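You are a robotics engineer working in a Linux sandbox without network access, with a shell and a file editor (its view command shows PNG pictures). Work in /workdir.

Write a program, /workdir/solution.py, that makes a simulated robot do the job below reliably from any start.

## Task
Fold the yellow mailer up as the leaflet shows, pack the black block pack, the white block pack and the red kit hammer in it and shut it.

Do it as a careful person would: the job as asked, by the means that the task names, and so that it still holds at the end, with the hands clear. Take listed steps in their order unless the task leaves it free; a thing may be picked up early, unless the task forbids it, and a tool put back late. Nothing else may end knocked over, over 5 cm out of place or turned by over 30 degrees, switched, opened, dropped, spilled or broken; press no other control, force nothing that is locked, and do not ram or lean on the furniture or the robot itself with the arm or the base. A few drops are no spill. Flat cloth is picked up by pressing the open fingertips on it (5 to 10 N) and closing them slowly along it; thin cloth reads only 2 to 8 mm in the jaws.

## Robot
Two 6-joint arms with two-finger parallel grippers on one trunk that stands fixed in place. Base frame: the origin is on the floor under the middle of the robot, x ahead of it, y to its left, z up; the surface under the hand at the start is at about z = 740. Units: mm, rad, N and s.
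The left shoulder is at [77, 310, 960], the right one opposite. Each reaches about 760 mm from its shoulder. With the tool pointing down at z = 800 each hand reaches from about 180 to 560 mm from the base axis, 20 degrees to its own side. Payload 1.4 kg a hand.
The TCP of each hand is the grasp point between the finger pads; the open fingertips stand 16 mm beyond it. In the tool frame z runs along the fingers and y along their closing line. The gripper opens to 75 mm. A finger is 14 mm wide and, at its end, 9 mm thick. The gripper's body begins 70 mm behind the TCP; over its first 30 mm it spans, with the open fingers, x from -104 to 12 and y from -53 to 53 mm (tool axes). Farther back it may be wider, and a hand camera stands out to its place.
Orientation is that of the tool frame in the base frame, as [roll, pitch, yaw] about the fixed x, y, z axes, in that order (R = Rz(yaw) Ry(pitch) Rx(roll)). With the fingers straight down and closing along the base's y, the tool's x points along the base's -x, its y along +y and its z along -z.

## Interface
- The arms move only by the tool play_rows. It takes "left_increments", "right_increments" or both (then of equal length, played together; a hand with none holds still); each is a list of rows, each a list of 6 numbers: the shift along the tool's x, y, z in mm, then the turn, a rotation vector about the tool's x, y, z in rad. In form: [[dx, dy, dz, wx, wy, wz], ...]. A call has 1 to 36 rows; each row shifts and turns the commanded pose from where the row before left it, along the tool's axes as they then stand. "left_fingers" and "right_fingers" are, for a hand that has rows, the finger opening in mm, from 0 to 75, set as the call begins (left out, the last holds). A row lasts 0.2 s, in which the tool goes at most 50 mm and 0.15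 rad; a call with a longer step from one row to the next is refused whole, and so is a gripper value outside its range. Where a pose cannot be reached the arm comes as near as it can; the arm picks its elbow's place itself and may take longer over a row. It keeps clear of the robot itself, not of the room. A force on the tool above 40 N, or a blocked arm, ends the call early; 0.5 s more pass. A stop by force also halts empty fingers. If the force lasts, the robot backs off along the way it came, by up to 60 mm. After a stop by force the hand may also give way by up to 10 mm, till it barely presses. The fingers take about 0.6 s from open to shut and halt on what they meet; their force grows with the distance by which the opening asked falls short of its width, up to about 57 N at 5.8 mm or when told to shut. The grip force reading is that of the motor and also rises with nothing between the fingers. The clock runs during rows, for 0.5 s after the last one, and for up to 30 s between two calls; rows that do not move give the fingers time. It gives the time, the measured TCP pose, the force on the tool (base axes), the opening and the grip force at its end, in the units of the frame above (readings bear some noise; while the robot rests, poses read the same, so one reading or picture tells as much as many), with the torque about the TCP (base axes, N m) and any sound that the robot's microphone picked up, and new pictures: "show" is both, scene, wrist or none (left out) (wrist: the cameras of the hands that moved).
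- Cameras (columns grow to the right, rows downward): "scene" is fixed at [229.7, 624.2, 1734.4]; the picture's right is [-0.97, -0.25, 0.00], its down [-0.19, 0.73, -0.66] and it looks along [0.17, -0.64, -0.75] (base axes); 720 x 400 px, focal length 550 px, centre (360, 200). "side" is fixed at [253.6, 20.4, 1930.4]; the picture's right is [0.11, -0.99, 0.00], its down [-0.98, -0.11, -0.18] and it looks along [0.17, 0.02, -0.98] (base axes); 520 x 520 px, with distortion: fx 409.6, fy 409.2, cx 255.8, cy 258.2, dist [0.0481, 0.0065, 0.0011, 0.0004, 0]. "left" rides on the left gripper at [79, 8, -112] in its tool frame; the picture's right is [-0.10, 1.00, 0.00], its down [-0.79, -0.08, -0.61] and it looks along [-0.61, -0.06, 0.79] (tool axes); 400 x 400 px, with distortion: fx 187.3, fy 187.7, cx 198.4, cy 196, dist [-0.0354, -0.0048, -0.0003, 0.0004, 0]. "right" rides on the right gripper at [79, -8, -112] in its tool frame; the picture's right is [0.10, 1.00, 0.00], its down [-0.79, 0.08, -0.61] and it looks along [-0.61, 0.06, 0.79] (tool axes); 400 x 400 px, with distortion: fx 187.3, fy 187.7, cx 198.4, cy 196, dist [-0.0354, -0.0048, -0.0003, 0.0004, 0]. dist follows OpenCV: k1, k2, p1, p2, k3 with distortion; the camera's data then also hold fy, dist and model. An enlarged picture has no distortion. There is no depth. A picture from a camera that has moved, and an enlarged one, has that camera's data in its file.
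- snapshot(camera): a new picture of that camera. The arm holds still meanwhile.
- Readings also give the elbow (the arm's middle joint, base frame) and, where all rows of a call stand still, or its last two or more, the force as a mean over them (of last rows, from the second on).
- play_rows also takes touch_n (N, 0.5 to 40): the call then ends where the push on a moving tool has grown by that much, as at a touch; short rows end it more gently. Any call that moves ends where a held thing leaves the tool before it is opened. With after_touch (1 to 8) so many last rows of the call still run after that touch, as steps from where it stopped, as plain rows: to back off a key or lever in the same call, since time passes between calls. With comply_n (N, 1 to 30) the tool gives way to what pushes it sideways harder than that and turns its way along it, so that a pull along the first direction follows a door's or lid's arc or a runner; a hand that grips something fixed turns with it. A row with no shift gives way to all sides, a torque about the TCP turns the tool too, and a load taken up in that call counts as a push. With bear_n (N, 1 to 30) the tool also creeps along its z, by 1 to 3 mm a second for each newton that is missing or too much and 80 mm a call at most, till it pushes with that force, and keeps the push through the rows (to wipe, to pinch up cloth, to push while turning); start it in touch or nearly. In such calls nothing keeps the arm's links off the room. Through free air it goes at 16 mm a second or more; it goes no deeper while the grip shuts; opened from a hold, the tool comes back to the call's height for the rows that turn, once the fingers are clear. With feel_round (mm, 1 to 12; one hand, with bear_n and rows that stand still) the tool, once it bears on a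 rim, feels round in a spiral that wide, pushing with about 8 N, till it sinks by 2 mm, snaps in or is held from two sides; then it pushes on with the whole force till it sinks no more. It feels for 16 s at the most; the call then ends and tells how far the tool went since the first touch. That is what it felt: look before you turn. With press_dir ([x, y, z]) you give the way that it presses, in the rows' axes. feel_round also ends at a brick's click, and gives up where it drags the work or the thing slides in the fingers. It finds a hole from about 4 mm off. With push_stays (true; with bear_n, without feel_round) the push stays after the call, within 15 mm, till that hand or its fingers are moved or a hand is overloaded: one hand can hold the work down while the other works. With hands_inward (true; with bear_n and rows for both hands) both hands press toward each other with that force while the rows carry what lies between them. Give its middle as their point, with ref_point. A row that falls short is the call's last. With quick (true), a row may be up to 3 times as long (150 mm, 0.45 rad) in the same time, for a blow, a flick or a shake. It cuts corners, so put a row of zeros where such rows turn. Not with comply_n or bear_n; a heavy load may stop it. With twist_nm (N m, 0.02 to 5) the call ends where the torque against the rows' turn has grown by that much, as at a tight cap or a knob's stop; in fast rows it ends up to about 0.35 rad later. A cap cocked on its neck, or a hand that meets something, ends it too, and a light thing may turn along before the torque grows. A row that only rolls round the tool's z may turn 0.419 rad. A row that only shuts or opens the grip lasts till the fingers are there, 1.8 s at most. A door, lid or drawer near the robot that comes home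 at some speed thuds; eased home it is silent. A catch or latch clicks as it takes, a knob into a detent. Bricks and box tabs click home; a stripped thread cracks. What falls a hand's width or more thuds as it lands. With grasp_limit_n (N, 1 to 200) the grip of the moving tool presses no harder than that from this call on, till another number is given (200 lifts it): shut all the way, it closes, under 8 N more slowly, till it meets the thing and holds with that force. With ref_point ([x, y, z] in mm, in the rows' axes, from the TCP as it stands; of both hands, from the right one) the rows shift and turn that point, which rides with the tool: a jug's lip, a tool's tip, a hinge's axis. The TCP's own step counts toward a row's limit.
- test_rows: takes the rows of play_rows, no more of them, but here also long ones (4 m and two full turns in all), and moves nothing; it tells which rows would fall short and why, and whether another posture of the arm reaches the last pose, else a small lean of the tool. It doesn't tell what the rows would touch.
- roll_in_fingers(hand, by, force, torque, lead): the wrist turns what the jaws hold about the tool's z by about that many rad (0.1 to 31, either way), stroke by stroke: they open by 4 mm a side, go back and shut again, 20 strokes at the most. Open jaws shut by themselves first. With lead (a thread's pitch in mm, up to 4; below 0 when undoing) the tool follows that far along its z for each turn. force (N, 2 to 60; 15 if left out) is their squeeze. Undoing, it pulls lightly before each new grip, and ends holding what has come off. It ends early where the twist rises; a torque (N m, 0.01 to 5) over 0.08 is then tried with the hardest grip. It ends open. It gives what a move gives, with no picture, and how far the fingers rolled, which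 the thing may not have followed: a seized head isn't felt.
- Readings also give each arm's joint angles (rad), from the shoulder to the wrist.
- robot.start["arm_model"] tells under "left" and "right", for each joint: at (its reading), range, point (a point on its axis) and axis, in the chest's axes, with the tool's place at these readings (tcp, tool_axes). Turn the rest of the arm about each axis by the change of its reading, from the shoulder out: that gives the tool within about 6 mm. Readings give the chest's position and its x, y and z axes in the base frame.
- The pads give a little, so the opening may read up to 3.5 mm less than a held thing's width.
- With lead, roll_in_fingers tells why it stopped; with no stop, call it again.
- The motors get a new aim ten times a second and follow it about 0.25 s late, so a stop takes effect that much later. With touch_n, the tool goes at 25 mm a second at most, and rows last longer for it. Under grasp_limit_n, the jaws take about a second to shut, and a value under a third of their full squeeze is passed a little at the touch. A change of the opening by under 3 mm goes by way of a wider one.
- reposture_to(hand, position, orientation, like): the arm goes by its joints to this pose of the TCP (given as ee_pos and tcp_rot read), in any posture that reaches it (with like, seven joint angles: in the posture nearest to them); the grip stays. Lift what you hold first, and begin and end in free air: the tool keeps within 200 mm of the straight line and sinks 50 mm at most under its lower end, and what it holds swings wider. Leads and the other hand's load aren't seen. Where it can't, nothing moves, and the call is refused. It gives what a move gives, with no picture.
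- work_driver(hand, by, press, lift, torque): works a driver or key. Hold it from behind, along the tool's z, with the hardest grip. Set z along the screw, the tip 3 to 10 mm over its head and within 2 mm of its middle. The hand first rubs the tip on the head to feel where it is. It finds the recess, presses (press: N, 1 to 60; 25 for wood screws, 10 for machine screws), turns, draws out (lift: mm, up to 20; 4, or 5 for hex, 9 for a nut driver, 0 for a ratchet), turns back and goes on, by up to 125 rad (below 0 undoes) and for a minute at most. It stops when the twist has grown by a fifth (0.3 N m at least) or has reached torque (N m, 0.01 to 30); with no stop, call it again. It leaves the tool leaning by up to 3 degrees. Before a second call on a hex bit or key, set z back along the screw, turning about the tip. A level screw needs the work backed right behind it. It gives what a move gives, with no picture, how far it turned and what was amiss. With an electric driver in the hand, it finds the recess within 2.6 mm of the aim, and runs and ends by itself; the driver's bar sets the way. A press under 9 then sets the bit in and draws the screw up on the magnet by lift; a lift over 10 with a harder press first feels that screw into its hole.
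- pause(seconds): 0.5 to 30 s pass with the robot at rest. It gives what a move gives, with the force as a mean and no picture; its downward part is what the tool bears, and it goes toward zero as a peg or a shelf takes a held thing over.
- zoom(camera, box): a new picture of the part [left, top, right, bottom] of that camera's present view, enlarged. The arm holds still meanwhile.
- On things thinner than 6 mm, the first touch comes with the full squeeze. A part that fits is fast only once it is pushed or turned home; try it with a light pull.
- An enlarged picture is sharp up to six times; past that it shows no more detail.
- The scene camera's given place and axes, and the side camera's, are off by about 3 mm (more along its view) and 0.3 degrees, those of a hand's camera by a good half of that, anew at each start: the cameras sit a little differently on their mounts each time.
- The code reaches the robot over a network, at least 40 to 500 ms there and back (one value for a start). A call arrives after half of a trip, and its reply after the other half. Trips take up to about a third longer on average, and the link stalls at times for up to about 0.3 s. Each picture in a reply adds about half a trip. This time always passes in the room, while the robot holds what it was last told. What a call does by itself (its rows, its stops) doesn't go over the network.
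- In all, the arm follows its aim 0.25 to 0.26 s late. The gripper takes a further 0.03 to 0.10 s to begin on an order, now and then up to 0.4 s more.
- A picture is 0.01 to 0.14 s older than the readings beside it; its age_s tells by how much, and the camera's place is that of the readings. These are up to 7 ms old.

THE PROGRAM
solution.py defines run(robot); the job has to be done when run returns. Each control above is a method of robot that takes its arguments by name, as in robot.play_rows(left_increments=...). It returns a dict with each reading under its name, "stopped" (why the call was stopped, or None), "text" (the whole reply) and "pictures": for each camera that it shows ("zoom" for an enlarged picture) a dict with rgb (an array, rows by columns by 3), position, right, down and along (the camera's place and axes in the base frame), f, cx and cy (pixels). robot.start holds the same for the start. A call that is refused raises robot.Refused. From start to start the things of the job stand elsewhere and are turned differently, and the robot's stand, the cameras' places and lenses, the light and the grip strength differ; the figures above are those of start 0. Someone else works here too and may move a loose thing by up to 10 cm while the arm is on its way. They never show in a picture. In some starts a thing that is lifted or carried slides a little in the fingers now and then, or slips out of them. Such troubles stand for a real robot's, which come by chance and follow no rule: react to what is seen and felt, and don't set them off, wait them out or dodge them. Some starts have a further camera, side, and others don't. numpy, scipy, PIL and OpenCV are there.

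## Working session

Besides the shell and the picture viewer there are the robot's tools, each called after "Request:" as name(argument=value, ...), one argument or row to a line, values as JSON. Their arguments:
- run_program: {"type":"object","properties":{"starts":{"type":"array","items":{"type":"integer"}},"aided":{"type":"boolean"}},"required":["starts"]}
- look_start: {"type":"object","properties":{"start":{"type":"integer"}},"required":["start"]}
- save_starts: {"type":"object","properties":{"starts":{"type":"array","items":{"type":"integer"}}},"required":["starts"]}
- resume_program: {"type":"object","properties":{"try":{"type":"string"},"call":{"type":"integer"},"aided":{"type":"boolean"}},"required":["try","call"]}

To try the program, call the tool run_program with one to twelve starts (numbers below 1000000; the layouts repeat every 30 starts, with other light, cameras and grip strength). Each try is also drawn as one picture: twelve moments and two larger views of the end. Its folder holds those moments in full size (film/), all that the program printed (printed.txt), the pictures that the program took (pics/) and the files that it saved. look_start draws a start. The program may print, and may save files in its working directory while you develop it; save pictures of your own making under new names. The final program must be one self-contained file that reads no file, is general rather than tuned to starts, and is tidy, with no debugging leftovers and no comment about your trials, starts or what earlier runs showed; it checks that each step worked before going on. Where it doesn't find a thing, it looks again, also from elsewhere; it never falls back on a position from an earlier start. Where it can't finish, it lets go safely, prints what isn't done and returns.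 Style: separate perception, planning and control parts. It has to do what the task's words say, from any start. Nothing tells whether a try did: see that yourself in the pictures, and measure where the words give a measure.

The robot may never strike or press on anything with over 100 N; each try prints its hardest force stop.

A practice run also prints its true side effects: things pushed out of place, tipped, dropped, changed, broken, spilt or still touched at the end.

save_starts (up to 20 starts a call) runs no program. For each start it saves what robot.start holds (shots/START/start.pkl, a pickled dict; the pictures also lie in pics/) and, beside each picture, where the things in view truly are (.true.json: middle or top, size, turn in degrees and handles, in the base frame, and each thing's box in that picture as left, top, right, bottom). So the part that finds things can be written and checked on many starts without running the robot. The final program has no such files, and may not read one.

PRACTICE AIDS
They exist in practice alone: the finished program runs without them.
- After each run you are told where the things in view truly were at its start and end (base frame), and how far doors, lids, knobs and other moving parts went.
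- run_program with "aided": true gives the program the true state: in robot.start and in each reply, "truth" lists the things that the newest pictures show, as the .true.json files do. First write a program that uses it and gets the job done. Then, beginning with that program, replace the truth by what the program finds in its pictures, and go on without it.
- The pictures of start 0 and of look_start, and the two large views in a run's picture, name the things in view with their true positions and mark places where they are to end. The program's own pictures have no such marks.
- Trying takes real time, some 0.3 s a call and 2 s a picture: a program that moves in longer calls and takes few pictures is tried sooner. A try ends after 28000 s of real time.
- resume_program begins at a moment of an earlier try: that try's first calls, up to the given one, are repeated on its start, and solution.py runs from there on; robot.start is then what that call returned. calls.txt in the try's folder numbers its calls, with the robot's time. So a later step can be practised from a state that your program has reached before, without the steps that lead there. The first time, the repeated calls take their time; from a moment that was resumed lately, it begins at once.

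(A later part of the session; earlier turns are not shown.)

```bash
cd /workdir/dev; cat p5_moves.py
```

```text
# ---------------------------------------------------------------- planning: the moves that fold card

SETTING = 12
ON_CARD = (0.5, 6.5)
BACK_EAR = "left back ear"
LID_REACH, TUCK_REACH = 42, 40


def pressing(force, point):
    return wrench((0, 0, -force), point)


def jaws(panel, reach, along, lean, side, camera):
    """Fingertips at `reach` from a crease and `along` it, lying in a plane that stands `lean` degrees off `panel`.

    The fingers point at the crease, slanted by `side` toward its +y; `camera` is the sign of the camera's y."""
    return panel @ frame(rot_y(-lean), (reach, along, 0)) @ frame(rot_z(-side) @ pointing((-1, 0, 0), (0, camera, 0)))


def span(angles, name, along, side, camera, lean, hold=0, press=14, play=4):
    """Lift a flap off the table: one fingertip pins the card behind the crease, the other takes the flap's edge."""
    crease = crease_frames(angles)[name]
    outward = crease[:3, 0]
    edge = PANELS[name].length + play
    opening = min(75, edge - 1)
    start = jaws(crease, edge - opening / 2, along, 88, side, camera)
    heel = apply(crease, (edge - opening - 9 + play / 2, along, 1.6))
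    middle = start[:3, 3]
    touch = ("table", *PANELS)

    def turned(degrees):
        return hinge(heel, crease[:3, 1], -degrees) @ start

    up = dict(angles, **{name: lean})
    swing = [Way(turned(a), pressing(press, heel), dict(angles, **{name: a})) for a in np.linspace(4, lean, 12)]
    free = shifted(turned(lean), 5 * (UP - outward))
    return [
        Step("over", [Way(shifted(start, z * UP), angles=angles) for z in (60, 11)], opening, touch=touch),
        Step("press", [Way(start), Way(start, pressing(press, middle))], opening, pace=3, touch=touch),
        Step("close", [Way(start, pressing(press, middle))], 0, 70, grip=15, touch=touch, rows=9),
        Step("span", swing, None, 70, touch=touch, hold=hold),
        Step("open", [Way(turned(lean), pressing(2, heel), up), Way(free)], 75, touch=touch),
        Step("away", [Way(shifted(turned(0.7 * lean), 60 * UP), angles=dict(angles, **{name: set_angle(lean)}))], 75,
             pace=20, touch=touch),
    ]


def seize(angles, name, to, depth, along, side, camera, grips=(200,), press=0, least=26):
    """Pinch a raised flap with jaws that stand at the angle `to`; as they shut, the flap rises to that angle."""
    crease = crease_frames(dict(angles, **{name: 0}))[name]
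    length = PANELS[name].length
    rest = angles[name]
    touch = ("table", name, PANELS[name].parent)

    def width(angle):
        return depth * np.tan(np.radians(to - angle)) + CARD

    def pose(angle, offset):
        edge = crease @ frame(origin=(length * cos(angle), 0, length * sin(angle)))
        return jaws(edge @ frame(rot_y(-to), rot_y(-to) @ (0, 0, offset - CARD / 2)), -depth, along, 0, side, camera)

    opening = min(75, max(least, width(rest) + 14))
    start = pose(rest, width(rest) / 2)
    load = pressing(press, apply(crease, (0, along, 0)))
    steps = [Step("over", [Way(backed(start, depth + d), angles=angles) for d in (20, 4)], opening, touch=touch),
             Step("down", [Way(start)], opening, pace=5, touch=touch),
             Step("close", [Way(start, load)], 0, width(rest), grip=12, touch=touch, rows=5)]
    marks = np.linspace(rest, to, len(grips) + 1)
    for grip, low, high in zip(grips, marks, marks[1:]):
        ways = [Way(pose(a, width(a) / 2), load, dict(angles, **{name: a})) for a in np.linspace(low, high, 6)]
        steps.append(Step("squeeze", ways, 0, width(high), grip=grip, touch=touch))
    steps[-1].holds = (0.5, 12)
    return steps


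def swing(name, course, reach, along, side, camera, loads, touch=()):
    """Carry a pinched panel through a course of crease angles."""
    ways = [Way(jaws(crease_frames(angles)[name], reach, along, 0, side, camera), load, angles)
            for angles, load in zip(course, loads)]
    return Step("swing", ways, None, 3, touch=(name, *touch), holds=(0.5, 12))


def let_go(way, opening, distance=55, touch=()):
    return [Step("let go", [Way(way.pose, angles=way.angles)], opening, touch=touch, rows=2),
            Step("away", [Way(backed(way.pose, distance))], opening, pace=15, touch=touch)]


def course(angles, names, marks, stride=6):
    """Crease angles from mark to mark, in small strides."""
    marks = np.array(marks, float).reshape(len(marks), -1)
    rows = [marks[0]]
    for a, b in zip(marks, marks[1:]):
        rows += list(np.linspace(a, b, int(np.ceil(abs(b - a).max() / stride)) + 1)[1:])
    return [dict(angles, **dict(zip(names, row))) for row in rows]


def holding(angles, kept, names):
    """The moments that hold these creases at their angles."""
    frames = crease_frames(angles)
    return wrench(moment=sum(-frames[n][:3, 1] * crease_moment(n, angles[n], kept.get(n, 0)) for n in names))


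def swing_back_wall(marks, angles, side, kept=0, stride=6):
    """Carry the back wall by its pinched left ear past marks of the wall's and the ear's angles."""
    def load(state):
        press = np.interp(crease_moment("back", state["back"], kept), (0, 270, 400, 440), (1, 2, 6, 9))
        return holding(state, {"back": kept}, ("back",)) + wrench((-0.2 * press, 0, -press), (66.5, 106, 0))

    states = course(angles, ("back", BACK_EAR), marks, stride)
    return swing(BACK_EAR, states, 45, -52, side, 1, [load(state) for state in states])


def seize_back_wall(angles, side):
    """The steps that pinch the back wall's left ear, and the wall's and the ear's angles then."""
    to = max(angles[BACK_EAR] + 3, np.interp(angles["back"], (0, 30), (52, 35)))
    return seize(angles, BACK_EAR, to, PANELS[BACK_EAR].length - 45, -52, side, 1), (angles["back"], to)


def lift_back_wall(angles, side):
    """Bend the back wall up part of the way, which makes the blank shorter, but so far that the lid cannot tip it over."""
    steps, start = seize_back_wall(angles, side)
    if angles["back"] > 31:
        return steps
    return steps + [swing_back_wall([start, (35, 35), (90, 24)], angles, side),
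                    swing_back_wall([(90, 24), (44, 38)], angles, side, kept=43)]


def raise_back_wall(angles, side):
    """Swing the back wall far over by its left ear, so that it springs back to nearly upright."""
    steps, start = seize_back_wall(angles, side)
    marks = [(30, 35), (60, 15), (90, 0), (115, -15), (135, -32), (148, -45)]
    further = swing_back_wall([(148, -45), (154, -45)], angles, side, stride=2)
    for way in further.ways:
        way.load = pressing(3, (66.5, 106, 0))
    return steps + [swing_back_wall([start] + [mark for mark in marks if mark[0] > start[0] + 12], angles, side), further,
                    Step("ease", further.ways[::-1], None, 3, pace=6, touch=further.touch),
                    swing_back_wall([(142, -40), (120, -22), (92, -8)], angles, side, kept=86, stride=10)]


def lean_on_wall(angles, rotation, along=-45, force=18, reach=56):
    """Press on the back wall while the other hand holds it folded over, and let go of it again."""
    def way(back, push):
        state = dict(angles, back=back, lid=min(0, 1.8 * (150 - back)))
        panel = crease_frames(state)["back"]
        load = wrench(push * np.array([-sin(11), 0, -cos(11)]), apply(panel, (reach, along, 0)))
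        return Way(fingertip_on(panel, reach, along, rotation), load, state)

    start, touch = way(138, 0).pose, ("back", "lid")
    lean = [way(back, push) for back, push in zip(np.linspace(142, 158, 5), np.linspace(8, force, 5))]
    return [Step("over", [Way(backed(start, d), angles=dict(angles, back=140)) for d in (60, 12)], 0, touch=touch),
            Step("touch", [way(140, 5), lean[0]], 0, pace=4, touch=touch),
            Step("lean", lean[1:], 0, pace=4, touch=touch, hold=SETTING),
            Step("off", [way(150, 8), way(142, 2), Way(start), Way(backed(start, 70))], 0, pace=6, touch=touch)]


def raise_front_wall(angles, along, side, camera, to=88, depth=24):
    """Swing the front wall far over, so that it springs back to nearly upright."""
    over = course(angles, ("front",), [to, 152])
    back = course(angles, ("front",), [152, 88], 10)[1:]
    reach = PANELS["front"].length - depth

    def load(state, kept):
        press = np.interp(crease_moment("front", state["front"], kept), (0, 270, 440), (1, 4, 9))
        return holding(state, {"front": kept}, ("front",)) + pressing(press, (-66.5, -along, 0))

    grips = (20, 32, 200) if to - angles["front"] > 50 else (200,)
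    there, home = (swing("front", part, reach, along, side, camera, [load(state, kept) for state in part])
                   for part, kept in ((over, 0), (back, 86)))
    there.hold = SETTING
    return seize(angles, "front", to, depth, along, side, camera, grips) + [there, home]


def stand_up(angles, name, along, side, camera, press, depth=17):
    """Pinch a flap that stands a little off the table and fold it past upright; it ends held at its ease."""
    states = course(angles, (name,), [68, 102]) + course(angles, (name,), [102, 60], 14)[1:]
    foot = apply(crease_frames(angles)[name], (0, along, 0))
    loads = [holding(state, {name: 0 if i < 7 else 50}, (name,)) + pressing(press, foot) for i, state in enumerate(states)]
    return seize(angles, name, 68, depth, along, side, camera, (24, 200), press=press) + [
        swing(name, states, PANELS[name].length - depth, along, side, camera, loads)]


def pinch(angles, name, reach, along, side, camera, opening=36):
    """Take hold of a panel that stands free."""
    pose = jaws(crease_frames(angles)[name], reach, along, 0, side, camera)
    return [Step("over", [Way(backed(pose, 70), angles=angles), Way(backed(pose, 35))], opening),
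            Step("down", [Way(pose)], opening, pace=7, touch=(name,)),
            Step("close", [Way(pose)], 0, 3, grip=200, touch=(name,), rows=6, holds=ON_CARD)]


def hold_front_wall(angles, hand, to, side=32):
    """Pinch the front wall near one end and set it upright, so that the hand can hold and carry the box."""
    states, s = course(angles, ("front",), [angles["front"], to + 0.01]), SIGN[hand]
    grip = (47, -58 * s, side * s, -s)
    return pinch(angles, "front", *grip) + [swing("front", states, *grip, [NO_LOAD] * len(states))]


def drag(shift, rotation, force=9):
    """Slide the flat blank over the table under the shut fingertips."""
    start, touch = frame(rotation, (0, 0, 3)), ("table", *PANELS)
    end = shifted(start, shift + min(0.3 * np.linalg.norm(shift), 18) * unit(shift))

    def way(pose, press, pull=0):
        return Way(pose, wrench(pull * unit(shift) - press * UP, pose[:3, 3]))

    return [Step("over", [Way(shifted(start, z * UP)) for z in (60, 10)], 0, touch=touch),
            Step("press", [Way(start), way(start, force)], 0, pace=3, touch=touch),
            Step("drag", [way(pose, force, 0.4 * force) for pose in (start, end)], 0, pace=8, touch=touch),
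            Step("off", [way(end, force / 2), Way(end), Way(shifted(end, 50 * UP))], 0, touch=touch)]


def fingertip_on(panel, reach, along, rotation, middle=0, half=8):
    """The pose in which a fingertip, turned so, touches a panel's underside at this point.

    The tip lies within `half` of `middle` on the closing line: by default it is that of the shut fingers."""
    normal = panel[:3, 2]
    support = abs(normal @ rotation) @ (7, half, 0)
    return frame(rotation, apply(panel, (reach, along, -CARD / 2)) - support * normal - middle * rotation[:, 1])


def leaning(toward, tilt, roll):
    """A hand that leans by `tilt` toward a heading; with no roll its camera is on the upper side."""
    return rot_z(toward) @ rot_y(tilt) @ DOWN @ rot_z(roll)


def push_way(state, name, reach, along, rotation, moments=None, middle=0, half=8):
    """A fingertip on a panel's underside that puts these moments on creases, as far as its friction lets it."""
    frames = crease_frames(state)
    panel = frames[name]
    pose = fingertip_on(panel, reach, along, rotation, middle, half)
    if not moments:
        return Way(pose, angles=state)
    point = apply(panel, (reach, along, 0))
    normal, slide = moments[name] / reach * panel[:3, 2], np.zeros(3)
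    for other, moment in moments.items():
        if other != name:
            lever = np.cross(point - frames[other][:3, 3], frames[other][:3, 1])
            flat = lever - lever @ panel[:3, 2] * panel[:3, 2]
            slide += flat * (moment - lever @ normal) / (flat @ flat + 100)
    slide *= min(1, 0.65 * np.linalg.norm(normal) / (np.linalg.norm(slide) + 1e-9))
    return Way(pose, wrench(normal + slide, point), state)


def between(first, last, share):
    return leaning(*(first + np.subtract(last, first) * np.clip(share, 0, 1)))


def push_round(angles, name, first, last, most, reach=48, along=24):
    """Push an ear round with the shut fingers, and ease off as it springs back."""
    kept, rest = set_angle(most, held=True), angles[name]
    along = np.copysign(along, PANELS[name].corners[:, 1].mean())

    def way(angle, kept=None):
        moments = None if kept is None else {name: crease_moment(name, angle, kept)}
        if moments:
            moments[PANELS[name].parent] = 25
        return push_way(dict(angles, **{name: angle}), name, reach, along, between(first, last, angle / most), moments)

    start, end = shifted(way(rest).pose, -23 * crease_frames(angles)[name][:3, 2]), way(kept - 17).pose
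    there = Step("push", [way(a, rest) for a in np.linspace(rest, most, 18)], 0, touch=(name,), hold=SETTING)
    beside = shifted(start, 26 * crease_frames(angles)[name][:3, 0])
    return [Step("over", [Way(backed(beside, 60), angles=angles), Way(backed(beside, 30)), Way(beside), Way(start)], 0), there,
            Step("back", [way(a, kept) for a in np.linspace(most, kept, 6)], 0, touch=(name,)),
            Step("away", [Way(end), Way(backed(end, 70))], 0, pace=15, touch=(name,))]


def crease_tuck(angles, along, side, camera, most=122, lid=-32, depth=38):
    """Pinch the tuck and bend it over, leaning the lid back meanwhile; then bend the lid upright again."""
    reach, to, kept = PANELS["tuck"].length - depth, max(28, angles["tuck"] + 6), set_angle(most, held=True)
    over = course(angles, ("tuck", "lid"), [(to, angles["lid"]), (most, lid)])
    back = course(angles, ("tuck", "lid"), [(most, lid), (kept + 10, -10), (kept, 14), (kept, 2)], 10)[1:]

    def load(state, rest):
        frames = crease_frames(state)
        moments = {name: crease_moment(name, state[name], rest.get(name, 0)) for name in ("lid", "tuck")}
        push = (moments["lid"] - moments["tuck"]) / PANELS["lid"].length
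        return holding(state, rest, ("tuck",)) + wrench(push * frames["lid"][:3, 2], frames["tuck"][:3, 3])

    there, home = (swing("tuck", part, reach, along, side, camera, [load(state, rest) for state in part], ("lid",))
                   for part, rest in ((over, {}), (back, {"tuck": kept, "lid": -6})))
    there.hold = SETTING
    return (seize(angles, "tuck", to, depth, along, side, camera, least=60) + [there, home]
< truncated lines 284-310 >
...acked(beside, 20)), Way(beside), Way(start)], opening),
            Step("push", there, opening, touch=touch),
            Step("squeeze", [Way(shut, angles=dict(angles, **{name: 175}))], 0, 6, grip=200, pace=6, touch=touch, rows=7),
            Step("open", [Way(end, angles=there[-1].angles)], opening, pace=6, touch=touch),
            Step("away", [Way(free, angles=dict(angles, **{name: 95})), Way(backed(free, 30))], opening, touch=touch)]


def tipping(side, degrees=12):
    """The turn that lifts one side's flap off the table."""
    return hinge((0, -SIDES[side] * 108, 0), (SIDES[side], 0, 0), degrees)


def roll_wall(angles, side, height, tilt=24, along=-8, low=50):
    """Push a side flap up and over the ears from below, then straddle it and squeeze its tabs into their slots."""
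    s = SIDES[side]
    names = [f"{side} {part}" for part in ("outer", "top", "inner")]
    touch = (*names, f"{side} front ear", f"{side} back ear")

    def way(outer, top, inner, lean, opening, pushing=1.0):
        state = dict(angles, **dict(zip(names, (outer, top, inner))))
        frames = crease_frames(state)
        panel = frames[names[2]]
        rotation = rot_x(-s * lean) @ rot_y(-np.interp(outer, (15, 70), (0, tilt))) @ DOWN
        reach = np.interp(outer + top + inner, (30, 70, 200, 270), (55, 52, 52, 45))
        point = apply(panel, (reach, -s * along, 0))
        arms = [np.cross(point - frames[n][:3, 3], (s, 0, 0))[1:] for n in names[::2]]
        moments = -np.interp(outer, (0, 80, 90), (50, 170, 290)), -np.interp(top, (0, 14), (0, 140))
        force = np.r_[0, np.linalg.lstsq(np.array(arms), moments, rcond=0.2)[0]]
        pose = fingertip_on(panel, reach, -s * along, rotation, -s * (opening / 2 + 4), 4)
        return Way(pose, wrench(pushing * force, point), state)

    def stretch(name, first, last, count, **options):
        return Step(name, [way(*row) for row in np.linspace(first, last, count + 1)[1:]], last[4], touch=touch, slack=20, **options)

    marks = [(20, 5, 4, low, 0, 1), (54, 7, 7, 23, 0, 1), (71, 7, 7, 23, 75, 1), (90, 12, 12, 23, 75, 1),
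             (90, 45, 14, 23, 75, 1), (90, 78, 14, 23, 75, 1), (90, 86, 44, 10, 75, 1),
             (90, 88, 60, 4, 50, 0.6), (90, 90, 74, 0, 27, 0.3), (90, 90, 90, 0, 8, 0)]
    under = way(*marks[0]).pose
    under = shifted(under, (0, 0, height - under[2, 3]))
    squeeze = stretch("squeeze", marks[-2], marks[-1], 3, grip=200, rows=9)
    squeeze.fingers = 0
    return [Step("over", [Way(shifted(under, (0, s * 48, z)), angles=angles) for z in (76 - height, 0)], 0),
            Step("under", [Way(under)], 0, touch=touch),
            *(stretch("roll", a, b, 1 + (a[4] == b[4]) * int(sum(b[:3]) - sum(a[:3])) // 7) for a, b in zip(marks, marks[1:-1])),
            squeeze, *seat_tabs(squeeze.ways[-1].pose, touch)]


def roll_again(angles, side, tilt, along):
    """Raise the wall of a flap that is curled already with the outer finger, and bring the rest down with the inner one."""
    s = SIDES[side]
    names = [f"{side} {part}" for part in ("outer", "top", "inner")]
    rest, curl = angles[names[0]], np.array([angles[name] for name in names[1:]])

    def way(outer, share, reach, lean, opening, push, press):
        state = dict(angles, **dict(zip(names, (outer, *(curl + share * ((90, 75) - curl))))))
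        wall = crease_frames(state)[names[0]]
        rotation = rot_x(-s * (lean + 90 - outer)) @ rot_y(-tilt) @ DOWN
        pose = fingertip_on(wall, reach, -s * along, rotation, s * (opening / 2 + 4), 4)
        return Way(pose, wrench(push * wall[:3, 2] - press * UP, pose[:3, 3]), state)

    marks = [(rest - 9, 0, 58, 26, 62, 0, 0), (rest, 0, 58, 26, 62, 1, 0), (90, 0, 56, 26, 62, 4, 0),
             (90, 0.45, 34, 15, 58, 4, 3), (90, 0.8, 24, 4, 46, 3, 3), (90, 1, 26, 0, 27, 1.5, 1)]
    latch = latch_wall(angles, side, tilt, along)[2:]
    start = way(*marks[0]).pose
    return [Step("over", [Way(backed(start, d), angles=angles) for d in (60, 25, 0)], 62, touch=latch[0].touch),
            *(Step("roll", [way(*row) for row in np.linspace(a, b, 6)[1:]], b[4], pace=7, touch=latch[0].touch, slack=20)
              for a, b in zip(marks, marks[1:])), *latch]


def seat_tabs(pose, touch):
    """Hold a double wall lightly and let the fingers slide down it, so that they take its tabs into their slots."""
    high, low, load = shifted(pose, 5 * UP), shifted(pose, -8 * UP), wrench((3, 0, -21), pose[:3, 3])
    return [Step("again", [Way(pose), Way(high)], 13, touch=touch, rows=3),
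            Step("grip", [Way(high)], 0, 8, grip=12, touch=touch, rows=6, holds=(6, 14)),
            Step("seat", [Way(high, load / 2), Way(low, load)], None, 8, pace=4, touch=touch),
            Step("ease", [Way(low)], None, 8, touch=touch),
            Step("let go", [Way(pose)], 36, touch=touch, rows=2),
            Step("away", [Way(backed(pose, d)) for d in (40, 80)], 36, pace=15, touch=touch)]


def latch_wall(angles, side, tilt, along):
    """Straddle a rolled wall whose tabs have not gone home, squeeze it and seat them."""
    pose = frame(rot_y(-tilt) @ DOWN, (along, SIDES[side] * 105, 27))
    touch = [f"{side} {part}" for part in ("outer", "top", "inner", "front ear", "back ear")]
    return [Step("over", [Way(backed(pose, d), angles=angles) for d in (85, 60)], 50, touch=touch),
            Step("down", [Way(pose)], 50, pace=7, touch=touch, slack=20),
            Step("squeeze", [Way(pose)], 0, 8, grip=200, touch=touch, rows=7), *seat_tabs(pose, touch)]


def press_on(angles, point, rotation, opening, force, touch=("table", *PANELS)):
    """Set the fingertips down on a point and press."""
    pose = frame(rotation, np.add(point, (0, 0, abs(rotation[2]) @ (7, opening / 2 + 8, 0))))
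    return [Step("over", [Way(shifted(pose, z * UP), angles=angles) for z in (60, 12)], opening, touch=touch),
            Step("press", [Way(pose), Way(pose, pressing(force, point))], opening, pace=3, touch=touch)]


def closing_forces(state, rest):
    """The forces on the tuck and on the lid that bend both from their rest to these angles and leave the box where it is."""
    frames = crease_frames(state)
    push = (crease_moment("tuck", state["tuck"], rest["tuck"]) + 40) / TUCK_REACH
    spring = min(125 + 2.6 * state["lid"], 110 + 5.4 * (state["lid"] - rest["lid"]))
    missing = spring - push * (TUCK_REACH + PANELS["lid"].length * cos(state["tuck"]))
    on_tuck, on_lid = push * frames["tuck"][:3, 2], max(3, missing / LID_REACH) * frames["lid"][:3, 2]
    drag = np.clip((on_tuck + on_lid)[0], 0, 0.3 * np.linalg.norm(on_lid))
    return on_tuck, on_lid + drag * frames["lid"][:3, 0]


def tuck_course(angles, most=116):
    """The lid's and the tuck's angles while the lid is lowered, while the tuck is folded under, and while it goes in."""
    names, lid, tuck = ("lid", "tuck"), angles["lid"], angles["tuck"]
    low = max(42, lid + 3)
    ready, under = (low, min(tuck + 17, 100)), (max(50, low), most)
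    return (course(angles, names, [(lid, tuck), (0.8 * lid + 0.2 * low, tuck + 13), ready], 5),
            course(angles, names, [ready, under], 4), course(angles, names, [under, (68, most)], 3)[1:])


def push_tuck(angles, first, last, along):
    """Bring the lid down by its tuck, fold the tuck under with the shut fingers and lead it in behind the front wall."""
    def way(state, force=(0, 0, 0)):
        rotation = between(first, last, (state["tuck"] + state["lid"] - 50) / 120)
        pose = fingertip_on(crease_frames(state)["tuck"], TUCK_REACH, along, rotation)
        return Way(pose, wrench(force, pose[:3, 3]), state)

    def lowering(state):
        force = np.interp(state["lid"] - angles["lid"], (0, 10, 20, 32), (0, 1.6, 2.3, 3.2))
        return -force * rot_y(min(0, 114 - state["lid"] - state["tuck"])) @ UP

    lower, fold, enter = tuck_course(angles)
    start, end = shifted(way(angles).pose, -14 * crease_frames(angles)["tuck"][:3, 2]), way(dict(enter[-1], tuck=100)).pose
    return [Step("over", [Way(shifted(start, 35 * UP), angles=angles), Way(start)], 0),
            Step("lower", [way(state, lowering(state)) for state in lower], 0, touch=("tuck",)),
            Step("fold", [way(state, closing_forces(state, angles)[0]) for state in fold], 0, touch=("tuck",)),
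            Step("enter", [way(state, closing_forces(state, angles)[0]) for state in enter], 0, touch=("tuck", "front")),
            Step("away", [Way(backed(shifted(end, (-x, 0, 4)), d), angles=dict(enter[-1], tuck=103))
                          for x, d in ((0, 0), (10, 15), (10, 60))], 0, touch=("tuck",))]


def steady_lid(angles, rotation, along):
    """Hold the box by its lid, and lower the lid, while the other hand works on the tuck."""
    def way(state, force=None):
        pose = fingertip_on(crease_frames(state)["lid"], LID_REACH, along, rotation)
        return Way(pose, wrench(closing_forces(state, angles)[1] if force is None else force, pose[:3, 3]), state)

    _, fold, enter = tuck_course(angles)
    start = way(fold[0], (0, 0, 0))
    normal = crease_frames(fold[0])["lid"][:3, 2]
    return [Step("over", [Way(shifted(start.pose, -d * normal), angles=fold[0]) for d in (50, 10)], 0, touch=("lid",)),
            Step("press", [start, way(fold[0], (-0.7, 0, -2.5))], 0, pace=3, touch=("lid",)),
            Step("fold", [way(state) for state in fold], 0, touch=("lid",)),
            Step("enter", [way(state) for state in enter], 0, touch=("lid",)),
            Step("stay", [way(enter[-1], (-1.5, 0, -9))] * 3, 0, touch=("lid",)),
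            Step("sink", [way(dict(angles, lid=84, tuck=95), (-1, 0, -10.5))], 0, pace=4, touch=("lid",))]


def press_lid(angles, rotation, along, reach=112, force=8):
    """Press the lid shut and keep it down until its crease has set."""
    def way(lid, push):
        state = dict(angles, lid=lid, tuck=np.interp(lid, (62, 90), (106, 90)))
        panel = crease_frames(state)["lid"]
        return Way(fingertip_on(panel, reach, along, rotation), pressing(push, apply(panel, (reach, along, 0))), state)

    start, end = way(angles["lid"] - 8, 0).pose, way(90, 0).pose
    down = Step("shut", [way(lid, 4) for lid in np.linspace(angles["lid"], 90, 8)] + [way(90, force)], 0, pace=6, touch=("lid", "tuck"))
    down.hold = SETTING
    return [Step("over", [Way(shifted(start, 40 * UP), angles=angles), Way(start)], 0), down,
            Step("away", [Way(end), Way(shifted(end, 70 * UP))], 0, pace=6, touch=("lid", "tuck"))]


def right_back_wall(angles, side, rotation, along=60):
    """Nudge the back wall upright by a wing of the lid, so that its ears no longer prop up the side wall's rim."""
    name = f"{side} wing"
    reach = np.interp(angles[name], (-20, -5), (50, 34))

    def way(back, bend):
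        state = dict(angles, back=back, lid=angles.get("lid", 0) + bend, **{name: angles.get(name, 0) + bend})
        return push_way(state, name, reach, -SIDES[side] * along, rotation, {name: 3 * max(bend, 0)})

    sagged = min(angles["back"], 82)
    wing = crease_frames(dict(angles, back=sagged))[name]
    start = shifted(way(sagged, 0).pose, -19 * wing[:3, 2])
    beside = shifted(start, 40 * wing[:3, 0])
    return [Step("over", [Way(backed(beside, 30), angles=dict(angles, back=sagged)), Way(beside), Way(start)], 0),
            Step("nudge", [way(sagged, 0), way(88, 4), way(88, 14), way(88, 0)], 0, pace=6, touch=(name,)),
            Step("away", [Way(way(78, -4).pose), Way(beside), Way(backed(beside, 30))], 0, pace=15, touch=(name,))]


def press_rim(angles, side, tilt, along, force=20):
    """Press a double wall down by its rim, so that its tabs click home."""
    point = (along, SIDES[side] * 101, 75)
    touch = [f"{side} {part}" for part in ("outer", "top", "inner", "front ear", "back ear")]
    steps = press_on(angles, point, rot_y(-tilt) @ DOWN, 0, force, touch)
    steps[0].ways[0].pose = backed(steps[0].ways[1].pose, 25)
    on = steps[1].ways[0].pose
    return steps + [Step("off", [Way(on), Way(backed(on, 35))], 0, pace=6, touch=touch)]


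# ---------------------------------------------------------------- planning: the moves that pack

def grip_on(item, pitch, flip, lean=0):
    """The fingertips' pose in an item's frame when they hold it low down, leaning by `pitch` along it."""
    rotation = rot_x(lean) @ rot_z(180 * flip) @ rot_y(-pitch) @ DOWN
    lowest = abs(rotation[2]) @ (7, item.width / 2 + 8, 0)
    return frame(rotation, (item.grip_at + 6 * rotation[0, 2], 0, lowest + 1))


def item_balls(item, pose):
    """Spheres along an item's outline."""
    return moved_balls(pose, np.c_[item.outline + (0, 0, 11), np.full(len(item.outline), 2)])


def pick_up(item, pose, pitch, flip, lean):
    """Lift an item; the fingertips are set down lightly on what it lies on."""
    grip, opening = pose @ grip_on(item, pitch, flip, lean), min(75, item.width + 24)
    touch, holds = ("table", "floor", "clutter"), (item.width - 6, item.width + 5)
    low = Way(grip, pressing(2, grip[:3, 3]))
    return [Step("over", [Way(shifted(grip, 60 * UP))], opening, touch=touch),
            Step("down", [Way(shifted(grip, 25 * UP)), Way(grip), low], opening, pace=6, touch=touch, slack=13),
            Step("close", [low], 0, item.width, grip=35, touch=touch, rows=7, holds=holds),
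            Step("lift", [Way(shifted(grip, z * UP)) for z in (0, 15, 60)], None, item.width, touch=touch, holds=holds)]


def put_down(item, grip):
    """Lower an item into the box until the fingertips are at `grip`, and let it go."""
    opening, touch, holds = max(26, item.width + 8), ("table", "floor"), (item.width - 6, item.width + 5)
    high = shifted(grip, (102 - grip[2, 3]) * UP)
    return [Step("over", [Way(high)], None, item.width, touch=touch, holds=holds),
            Step("down", [Way(blend(grip, high, share)) for share in (0.7, 0.4, 0.15)] + [Way(grip, pressing(1, grip[:3, 3]))],
                 None, item.width, pace=7, touch=touch, slack=25),
            Step("open", [Way(grip)], opening, touch=touch, rows=3),
            Step("away", [Way(blend(grip, high, share)) for share in (0.3, 1)], opening, touch=touch)]


def pull_nearer(item, pose, way_round, tilt, roll, distance):
    """Hook two fingers behind an item that lies too far off, and pull it across its length."""
    toward = np.array([0, way_round, 0])
    behind = item.width / 2 + 15 + 14 * np.tan(np.radians(tilt))
    start = pose @ frame(leaning(90 * way_round, tilt, roll), (item.grip_at, -way_round * behind, 4 + 7 * sin(tilt)))
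    end, touch = shifted(start, (distance + 8) * pose[:3, :3] @ toward), ("table", "clutter")
    clear = shifted(end, -10 * pose[:3, :3] @ toward)
    return [Step("over", [Way(shifted(start, 50 * UP))], 40, touch=touch),
            Step("down", [Way(start)], 40, pace=6, touch=touch),
            Step("pull", [Way(blend(start, end, share)) for share in (0.3, 0.6, 1)], 40, pace=6, touch=touch),
            Step("away", [Way(clear), Way(shifted(clear, 50 * UP))], 40, touch=touch)]
```

```bash
cd /workdir/dev; cat p8_job.py
```

```text
# ---------------------------------------------------------------- the job

class Unfinished(Exception):
    """A part of the job that could not be done."""


class Job(Bench):
    """The leaflet's steps, then the packing, then the lid. Each step is measured, and tried again if it falls short."""

    def __init__(self, robot):
        super().__init__(robot)
        self.post, self.trim = None, dict.fromkeys(CREASES, 0.0)

    def stages(self):
        return {
            "finding the mailer": self.survey,
            "bringing the blank into reach": self.fetch_blank,
            "folding up the front wall": self.fold_front_wall,
            "folding up the back wall": self.fold_back_wall,
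            **{f"folding the {side} ears in": partial(self.fold_ears, side) for side in ("right", "left")},
            **{f"rolling the {side} wall into its slots": partial(self.fold_flap, side) for side in ("left", "right")},
            **{"packing the " + name: partial(self.pack, name) for name in ITEMS},
            "folding the lid's wings and tuck": self.fold_lid,
            "shutting the lid": self.shut,
        }

    def achieve(self, done, action, hand, tries=6):
        """Act until the goal is met; `hand` looks at the outcome each time."""
        for _ in range(tries):
            if done():
                return
            try:
                action()
                self.look(hand)
            except Trouble as trouble:
                self.recover(trouble, hand)
        if not done():
            raise Unfinished(f"{tries} tries fell short")

    def recover(self, trouble, hand):
        print("Trouble:", trouble)
        self.withdraw()
        try:
            self.look(hand, 3)
        except Trouble:
            self.park(hand)
            self.look(OTHER[hand], 3)

    def fold(self, name, least, action, hand):
        self.achieve(lambda: self.angles[name] >= least, action, hand)

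    def rooms_at(self, place, work, carrier=None):
        """The room left to the card on its way to a place, and to the hands in their work there."""
        grip = self.stance(carrier).pose if carrier else None
        margins = [margin for hand, angles, steps in work
                   for margin in self.room(hand).changed(place=place, arm=NO_BALLS, angles=angles).margins(steps)]
        return [room for room, *_ in margins] + [self.room(carrier or "right").sliding(place, grip, self.carrying_tilt)]

    def best_place(self, seeds, work, carrier=None, strides=(16, 16, 4)):
        """A place near one of the seeds where the card stands free and there is room for the hands' work."""
        def score(*values):
            astray = np.linalg.norm((np.array(seeds) - values) * (1, 0.5, 5), axis=1).min()
            return min(soft_least(self.rooms_at(table_place(*values), work, carrier)), 4) - 0.04 * astray

        return table_place(*search(score, seeds, strides, 4, rounds=3)[0])

    def survey(self):
        """Find the blank, learn the arms' errors from pictures of it, and map what else is on the table."""
        views = list(self.first_views)
        for hand, stations in (("right", (15, -30)), ("left", (15, 45))):
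            for swing in stations:
                self.arms.glide(hand, [station(hand, swing, 320, 1030, 18)])
                views.append(self.arms.snapshot(hand))
            self.arms.glide(hand, [PARK[hand]])
        self.sight.find_blank(views, 240, 60)
        over_board = views[-2:]
        self.clutter = Clutter(views, self.place)
        for hand in ("right", "left"):
            for pose in varied_views(self.room(hand), self.mounts[hand], 13):
                with suppress(Trouble):
                    views.append(self.picture_from(hand, pose))
                    self.sight.learn(views[-1])
            self.park(hand)
        self.sight.anchor()
        for view in views:
            self.sight.aim_camera(view)
        self.clutter = Clutter(views, self.place)
        for name, item in ITEMS.items():
            self.lying[name] = max((item.find(view, BOARD, (470, 200), 230) for view in over_board), key=lambda found: found[1])[0]

    def lift_flap(self, name, make, seeds, strides):
        """Span a flap. The opening tells if the fingers stand too far in or out, and the next try makes up for it."""
        steps = self.plan(self.room("right"), make, seeds, strides)
        self.sight.place = self.place @ frame(origin=self.trim[name] * crease_frames({})[name][:3, 0])
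        self.perform("right", steps[:3])
        short = PANELS[name].length - 7 - self.arms.width("right")
        self.trim[name] += 3 if short > 18 else -0.6 * short
        if short > 18:
            raise Trouble(f"the fingers have missed the edge of the {name}")
        self.perform("right", steps[3:], approach=False)

    def span_ear(self, angles, side=-15):
        return span(dict(angles, **{BACK_EAR: 0}), BACK_EAR, -35, side, 1, 62)

    def stand_ear(self, angles, side=-15):
        return stand_up(angles, BACK_EAR, -28, side, 1, 0.5, 20)

    def wall_work(self):
        """The main steps of folding both walls, for judging a place."""
        flat = dict(self.angles, **{BACK_EAR: 45, "back": min(self.angles["back"], 38)})
        lifted, stood, raised = (dict(flat, front=angle) for angle in (16, 48, 84))
        return [("right", flat, span(dict(flat, front=0), "front", 30, -15, -1, 42)[1:4]),
                ("right", lifted, stand_up(lifted, "front", 30, 15, 1, 3)),
                ("left", stood, raise_front_wall(stood, -50, 35, -1)[1:-1]),
                ("left", raised, raise_back_wall(raised, 22)[1:-2])]

    def fetch_blank(self):
        """Bring the blank to where the left hand can swing both walls: by a fingertip first, then by an ear."""
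        def ear_work():
            raised = dict(self.angles, **{BACK_EAR: 26})
            return [("right", self.angles, self.span_ear(self.angles)), ("right", raised, self.stand_ear(raised))]

        def lift_ear():
            if min(self.rooms_at(self.place, ear_work())[:-1]) < 4:
                yaw = heading(self.place)
                target = self.best_place([(*self.place[:2, 3], yaw), (335, -255, yaw)], ear_work(), strides=(16, 16, 0))
                shift = apply(inverse(self.place), target[:3, 3])
                self.attempt("right", lambda tilt: drag(shift, self.place[:3, :3].T @ rot_y(-tilt) @ DOWN), [(0,)], (5,))
                self.sight.place = target
                self.look("right")
            self.lift_flap(BACK_EAR, partial(self.span_ear, self.angles), [(-15,)], (6,))

        def carry_by_ear():
            self.attempt("right", partial(self.stand_ear, self.angles), [(-15,)], (8,))
            target = self.best_place(WALL_PLACES, self.wall_work(), "right")
            if min(self.rooms_at(target, self.wall_work(), "right")) < 0:
                ready = dict(self.angles, **{BACK_EAR: 48})
                target = self.best_place([(340, -250, 16), (325, -230, 10)], [("left", ready, lift_back_wall(ready, 20))], "right")
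            self.carry("right", target)
            self.release("right")
            self.expect({BACK_EAR: 49})
            self.park("right")

        def carry_by_wall():
            self.attempt("left", partial(lift_back_wall, self.angles), [(20,)], (6,), 6)
            self.carry("left", self.best_place(WALL_PLACES, self.wall_work(), "left"))
            self.release("left")
            self.expect({"back": 36, BACK_EAR: 39})

        def in_reach():
            return min(self.rooms_at(self.place, self.wall_work())[:-1]) > -4

        self.fold(BACK_EAR, 14, lift_ear, "right")
        self.fold(BACK_EAR, 36, carry_by_ear, "left")
        self.achieve(in_reach, carry_by_wall, "left")

    def fold_front_wall(self):
        def lift():
            self.park("left")
            self.lift_flap("front", lambda along, side: span(dict(self.angles, front=0), "front", along, side, -1, 42, 5), [(45, -15)], (5, 6))
            self.expect({"front": 18})

        def stand():
            self.park("left")
            self.attempt("right", lambda along, side: stand_up(self.angles, "front", along, side, 1, 3), [(45, 15)], (5, 6))
            self.release("right")
            self.expect({"front": 49})
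            self.park("right")

        def swing_over():
            self.attempt("left", lambda along, side: raise_front_wall(self.angles, along, side, -1), [(-50, 35)], (6, 5), 6)
            self.release("left")
            self.expect({"front": 86, "left front ear": -13, "right front ear": -13})

        self.fold("front", 9, lift, "right")
        self.fold("front", 36, stand, "left")
        self.fold("front", 72, swing_over, "left")

    def fold_back_wall(self):
        def swing_over():
            angles = self.angles
            steps = self.plan(self.room("left").changed(arm=NO_BALLS), partial(raise_back_wall, angles), [(22,)], (2,), -2)
            *there, further, ease, home = steps
            right = self.room("right").changed(arm=swept("left", self.place, there))
            pin = self.plan(right, lambda u, v, *lean: staying(press_on(angles, (u, v, CARD), leaning(*lean), 50, 9), there),
                            [(0, -215, -138, 20, 0)], (10, 10, 16, 8, 20))
            self.perform("right", pin[:-1])
            self.perform("left", there)
            self.lift_off("right")
            folded = self.angles
            over, touch, lean, off = self.plan(self.room("right"), lambda *lean: lean_on_wall(folded, leaning(*lean)),
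                                               [(-110, 20, roll) for roll in (0, 90, -90, 180)], (16, 8, 20), 6)
            self.perform("right", [over, touch])
            self.play(right=lean, left=further)
            self.play(right=off, left=ease)
            self.expect({"lid": 0})
            self.park("right")
            self.perform("left", [home], approach=False)
            self.release("left")
            self.expect({"back": 89, "lid": 0, "right back ear": -22})
            self.worked.update(("left wing", "right wing"))

        self.fold("back", 77, swing_over, "left")

    def take_to(self, holder, seed, work, *grip):
        """Have a hand hold the box at a place near the seed that suits the other hand's work; it may take two moves."""
        if self.holder != holder or self.post != seed:
            self.hold(holder, *grip)
            for _ in range(2):
                self.move_box(self.best_place([seed], work(), holder))
                if np.linalg.norm(self.place[:2, 3] - seed[:2]) < 45:
                    break
            self.post = seed
            self.look(OTHER[holder])

    def hold_for(self, side):
        """Have the other hand hold the box while this side is worked on, at a place that suits the next flap to roll."""
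        flap = "right" if self.sight.locked else "left"

        def work():
            ready = dict(self.angles, **{f"{flap} {end} ear": 85 for end in ("front", "back")})
            held = hold_front_wall(ready, OTHER[flap], 88)[-1].ways[-1].pose
            return [(flap, ready, roll_wall(ready, flap, 36)),
                    (OTHER[flap], ready, [Step("tip", [Way(held), Way(tipping(flap) @ held)], None, 3, touch=("front",))])]

        self.take_to(OTHER[side], FLAP_PLACES[flap], work, 88 if flap == "left" else 91)

    def fold_ears(self, side):
        s = SIGN[side]

        def push(name):
            def steps(a, b, c, d, e, f):
                return push_round(self.angles, name, (s * a, b, s * c), (s * d, e, s * f), most)

            self.hold_for(side)
            most = 146 if "back" in name or self.angles[name] > 50 else 138
            self.attempt(side, steps, *EAR_PUSHES[PANELS[name].parent], 6)
            self.expect({name: 84, "back": self.angles["back"] - 6 * ("back" in name)})

        for name in (f"{side} front ear", f"{side} back ear"):
            self.fold(name, 76, partial(push, name), side)

    def fold_flap(self, side):
        """Roll one side's flap over its ears, and press the tabs home."""
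        s = SIGN[side]
        flap = [f"{side} {part}" for part in ("outer", "top", "inner")]
        self.arms.heard = ""

        def nudge():
            self.hold_for(side)
            self.attempt(side, lambda a, b, c: right_back_wall(self.angles, side, leaning(s * a, b, s * c)),
                         [(90, 43, 70), (98, 80, 80)], (16, 8, 20), 3)
            self.expect({"back": 90})

        def roll():
            self.hold_for(side)
            self.fold_ears(side)
            self.fold("back", 85, nudge, side)
            if self.angles[flap[0]] > 32 and self.angles[flap[1]] + self.angles[flap[2]] > 35:
                self.attempt(side, lambda tilt: roll_again(self.angles, side, tilt, -8), [(24,)], (4,), 3)
            else:
                room = self.room(side)
                height = next((z for z in (24, 30) if room.score(roll_wall(self.angles, side, z)[:1]) > 4), 36)
                steps = self.plan(room, partial(roll_wall, self.angles, side, height), [(24,)], (4,), 3)
                self.go(side, self.place @ steps[0].ways[0].pose, 0)
                with self.tilted(tipping(side)):
                    self.perform(side, steps[:2], approach=False)
                self.perform(side, steps[2:], approach=False)
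            listen()

        def latch():
            self.hold_for(side)
            if self.angles["back"] < 87:
                nudge()
            for move in (latch_wall, press_rim):
                if not listen():
                    self.attempt(side, lambda tilt: move(self.angles, side, tilt, -10), [(26,)], (4,), 3)
            listen()

        def listen():
            if self.arms.heard.count("click") >= 2:
                locked = {f"{side} front ear": 90, f"{side} back ear": 90, **dict(zip(flap, (90, 84, 96)))}
                self.expect(locked)
                self.sight.locked = self.sight.locked | set(locked)
            return flap[0] in self.sight.locked

        def rolled():
            return self.angles[flap[0]] > 75 and sum(self.angles[name] for name in flap) > 240

        self.achieve(listen, lambda: latch() if rolled() else roll(), side)

    def pack(self, name):
        """Pick an item up with the left hand and lay it in the box."""
        item = ITEMS[name]

        def slot(flip, item=item):
            return item.slot @ frame(rot_z(180 * flip))

        def laying(pitch, flip, item=item):
            return put_down(item, slot(flip, item) @ grip_on(item, pitch, flip))

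        def make_way():
            if self.holder:
                work = [("left", self.angles, laying(30, 0, other)) for other in ITEMS.values()]
                clear = min(-90, *(pose[1, 3] - 220 for pose in self.lying.values()))
                self.move_box(self.best_place([(380, clear, -18)], work, self.holder, (12, 4, 4)))
                self.park(self.holder)
                self.park("right")
                self.look("left")

        def fetch():
            pose = self.spot(name)
            local = inverse(self.place) @ pose
            others = [item_balls(ITEMS[other], self.lying[other]) for other in ITEMS if other != name]
            room = self.room("left").changed(things=np.vstack(others))
            (pitch, flip, lean), margin = search(lambda *grip: room.score(pick_up(item, local, *grip) + laying(*grip[:2])),
                                                 [(pitch, flip, 0) for pitch in (18, 31) for flip in (0, 1)], (3, 0, 2), 5)
            steps = pick_up(item, local, pitch, flip, lean)
            if min(room.reach(self.place @ step.ways[0].pose) for step in steps) < 4:
                way_round = np.sign(pose[:2, 1] @ ((60, 300) - pose[:2, 3]))
                self.perform("left", self.plan(room, lambda *lean: pull_nearer(item, local, way_round, *lean, 40), [(34, 180)], (4, 15), 5))
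                return None
            self.perform("left", self.plan(room, lambda: steps + laying(pitch, flip), [()], ())[:1])
            again, fit = item.find(self.arms.snapshot("left"), BOARD, pose[:2, 3], 40)
            if fit < 0.6 * item.sure or abs((inverse(pose) @ again)[1, 3]) > 7 or abs(sin(heading(again) - heading(pose))) > 0.2:
                return None
            self.perform("left", steps[1:], approach=False)
            return pitch, flip

        def lay(pitch, flip):
            grip = grip_on(item, pitch, flip)
            over = self.place @ laying(pitch, flip)[0].ways[0].pose
            self.go("left", over, cargo=item_balls(item, inverse(grip)))
            self.perform("left", laying(pitch, flip), approach=False)

        def transfer():
            make_way()
            grip = fetch()
            if grip:
                lay(*grip)
                self.lying[name] = self.place @ slot(grip[1])

        def packed():
            if np.linalg.norm((self.lying[name] - self.place)[:2, 3]) > 100:
                return False
            level = TABLE + item.slot[2, 3]
            pose, fit = item.find(self.view_over((*self.place[:2, 3], level)), level, self.place[:2, 3], 80)
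            return fit > 0.7 * item.sure and (abs(apply(inverse(self.place) @ pose, item.outline)[:, :2]) < (68, 102)).all()

        self.achieve(packed, transfer, "left")

    def fold_lid(self):
        def wing_steps(angles, side, lean=70, pitch=0):
            return fold_wing(angles, side, lean, pitch, 65)

        def hold(side):
            self.take_to(OTHER[side], (400, -90, 0), lambda: [(side, self.angles, wing_steps(self.angles, side, 64))], 91, SLANTS[OTHER[side]])

        def wing(side):
            hold(side)
            self.attempt(side, partial(wing_steps, self.angles, side), [(70, 0), (59, 2)], (8, 10), 3)

        def tuck():
            hold("left")
            self.attempt("left", lambda side: crease_tuck(self.angles, 70, side, 1), [(-32,)], (6,), 4)

        self.fold("right wing", 88, partial(wing, "right"), "right")
        self.fold("tuck", 60, tuck, "left")
        self.fold("left wing", 88, partial(wing, "left"), "left")

    def shut(self):
        def lead_in():
            if self.holder or self.angles["lid"] < 15 and gap(self.place, LID_PLACE) > (12, 0):
                self.hold(self.holder or "right", 91, SLANTS["right"])
                self.move_box(LID_PLACE)
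                self.park(self.holder)
                self.look("left")
            angles = dict(self.angles, back=90.5, lid=self.angles["lid"] + self.angles["back"] - 90.5)
            left = self.plan(self.room("left").changed(arm=NO_BALLS), lambda *lean: push_tuck(angles, lean[:3], lean[3:], 0),
                             [(104, 43, -110, 160, 30, -80)], (16, 8, 20) * 2, 5)
            right = self.plan(self.room("right").changed(arm=swept("left", self.place, left[2:])),
                              lambda *lean: steady_lid(angles, leaning(*lean), 0), [(-82, 47, -80), (-74, 37, 0)], (16, 8, 20), 6)
            self.perform("left", left[:1])
            self.steer("left", lambda state: -UP, (-0.5, 3), left=left[1])
            if (self.arms.aim("left") - self.arms.tip("left"))[2, 3] > 9:
                raise Trouble("the fingers have slid off the tuck")
            self.perform("right", right[:2])
            extra = 0
            for index in (2, 3):
                extra = self.steer("right", lambda state: crease_frames(state)["lid"][:3, 2], (-2, 4), extra, left=left[index], right=right[index])
            self.play(left=left[4], right=right[4])
            self.play(right=right[5])
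            self.lift_off("right")
            self.park("right")

        def press():
            self.attempt("left", lambda *lean: press_lid(self.angles, leaning(*lean), 0), [(130, 25, 90), (130, 25, -90)], (16, 8, 20), 6)

        def tuck_is_in():
            return self.angles["lid"] > 58 and self.angles["lid"] + self.angles["tuck"] > 158

        self.achieve(lambda: self.angles["lid"] >= 86, lambda: press() if tuck_is_in() else lead_in(), "left", tries=9)


FLAP_PLACES = {"left": (400, -255, -10), "right": (400, -150, -10)}
LID_PLACE = table_place(395, -95, 0)
SLANTS = {"left": 32, "right": 43}
WALL_PLACES = [(410, -260, 28), (410, -290, 28), (405, -235, 28)]
EAR_PUSHES = {
    "front": ([(110, 20, 15, 74, 30, 0), (116, 46, 240, 74, 45, 180), (100, 30, 180, 90, 45, 180), (100, 5, 0, 74, 30, 0)], (16, 8, 20) * 2),
    "back": ([(108, 58, 110, 118, 68, 90), (106, 36, 92, 118, 66, 88), (88, 24, 68, 118, 70, 90)], (16, 8, 20, 12, 8, 4)),
}
```

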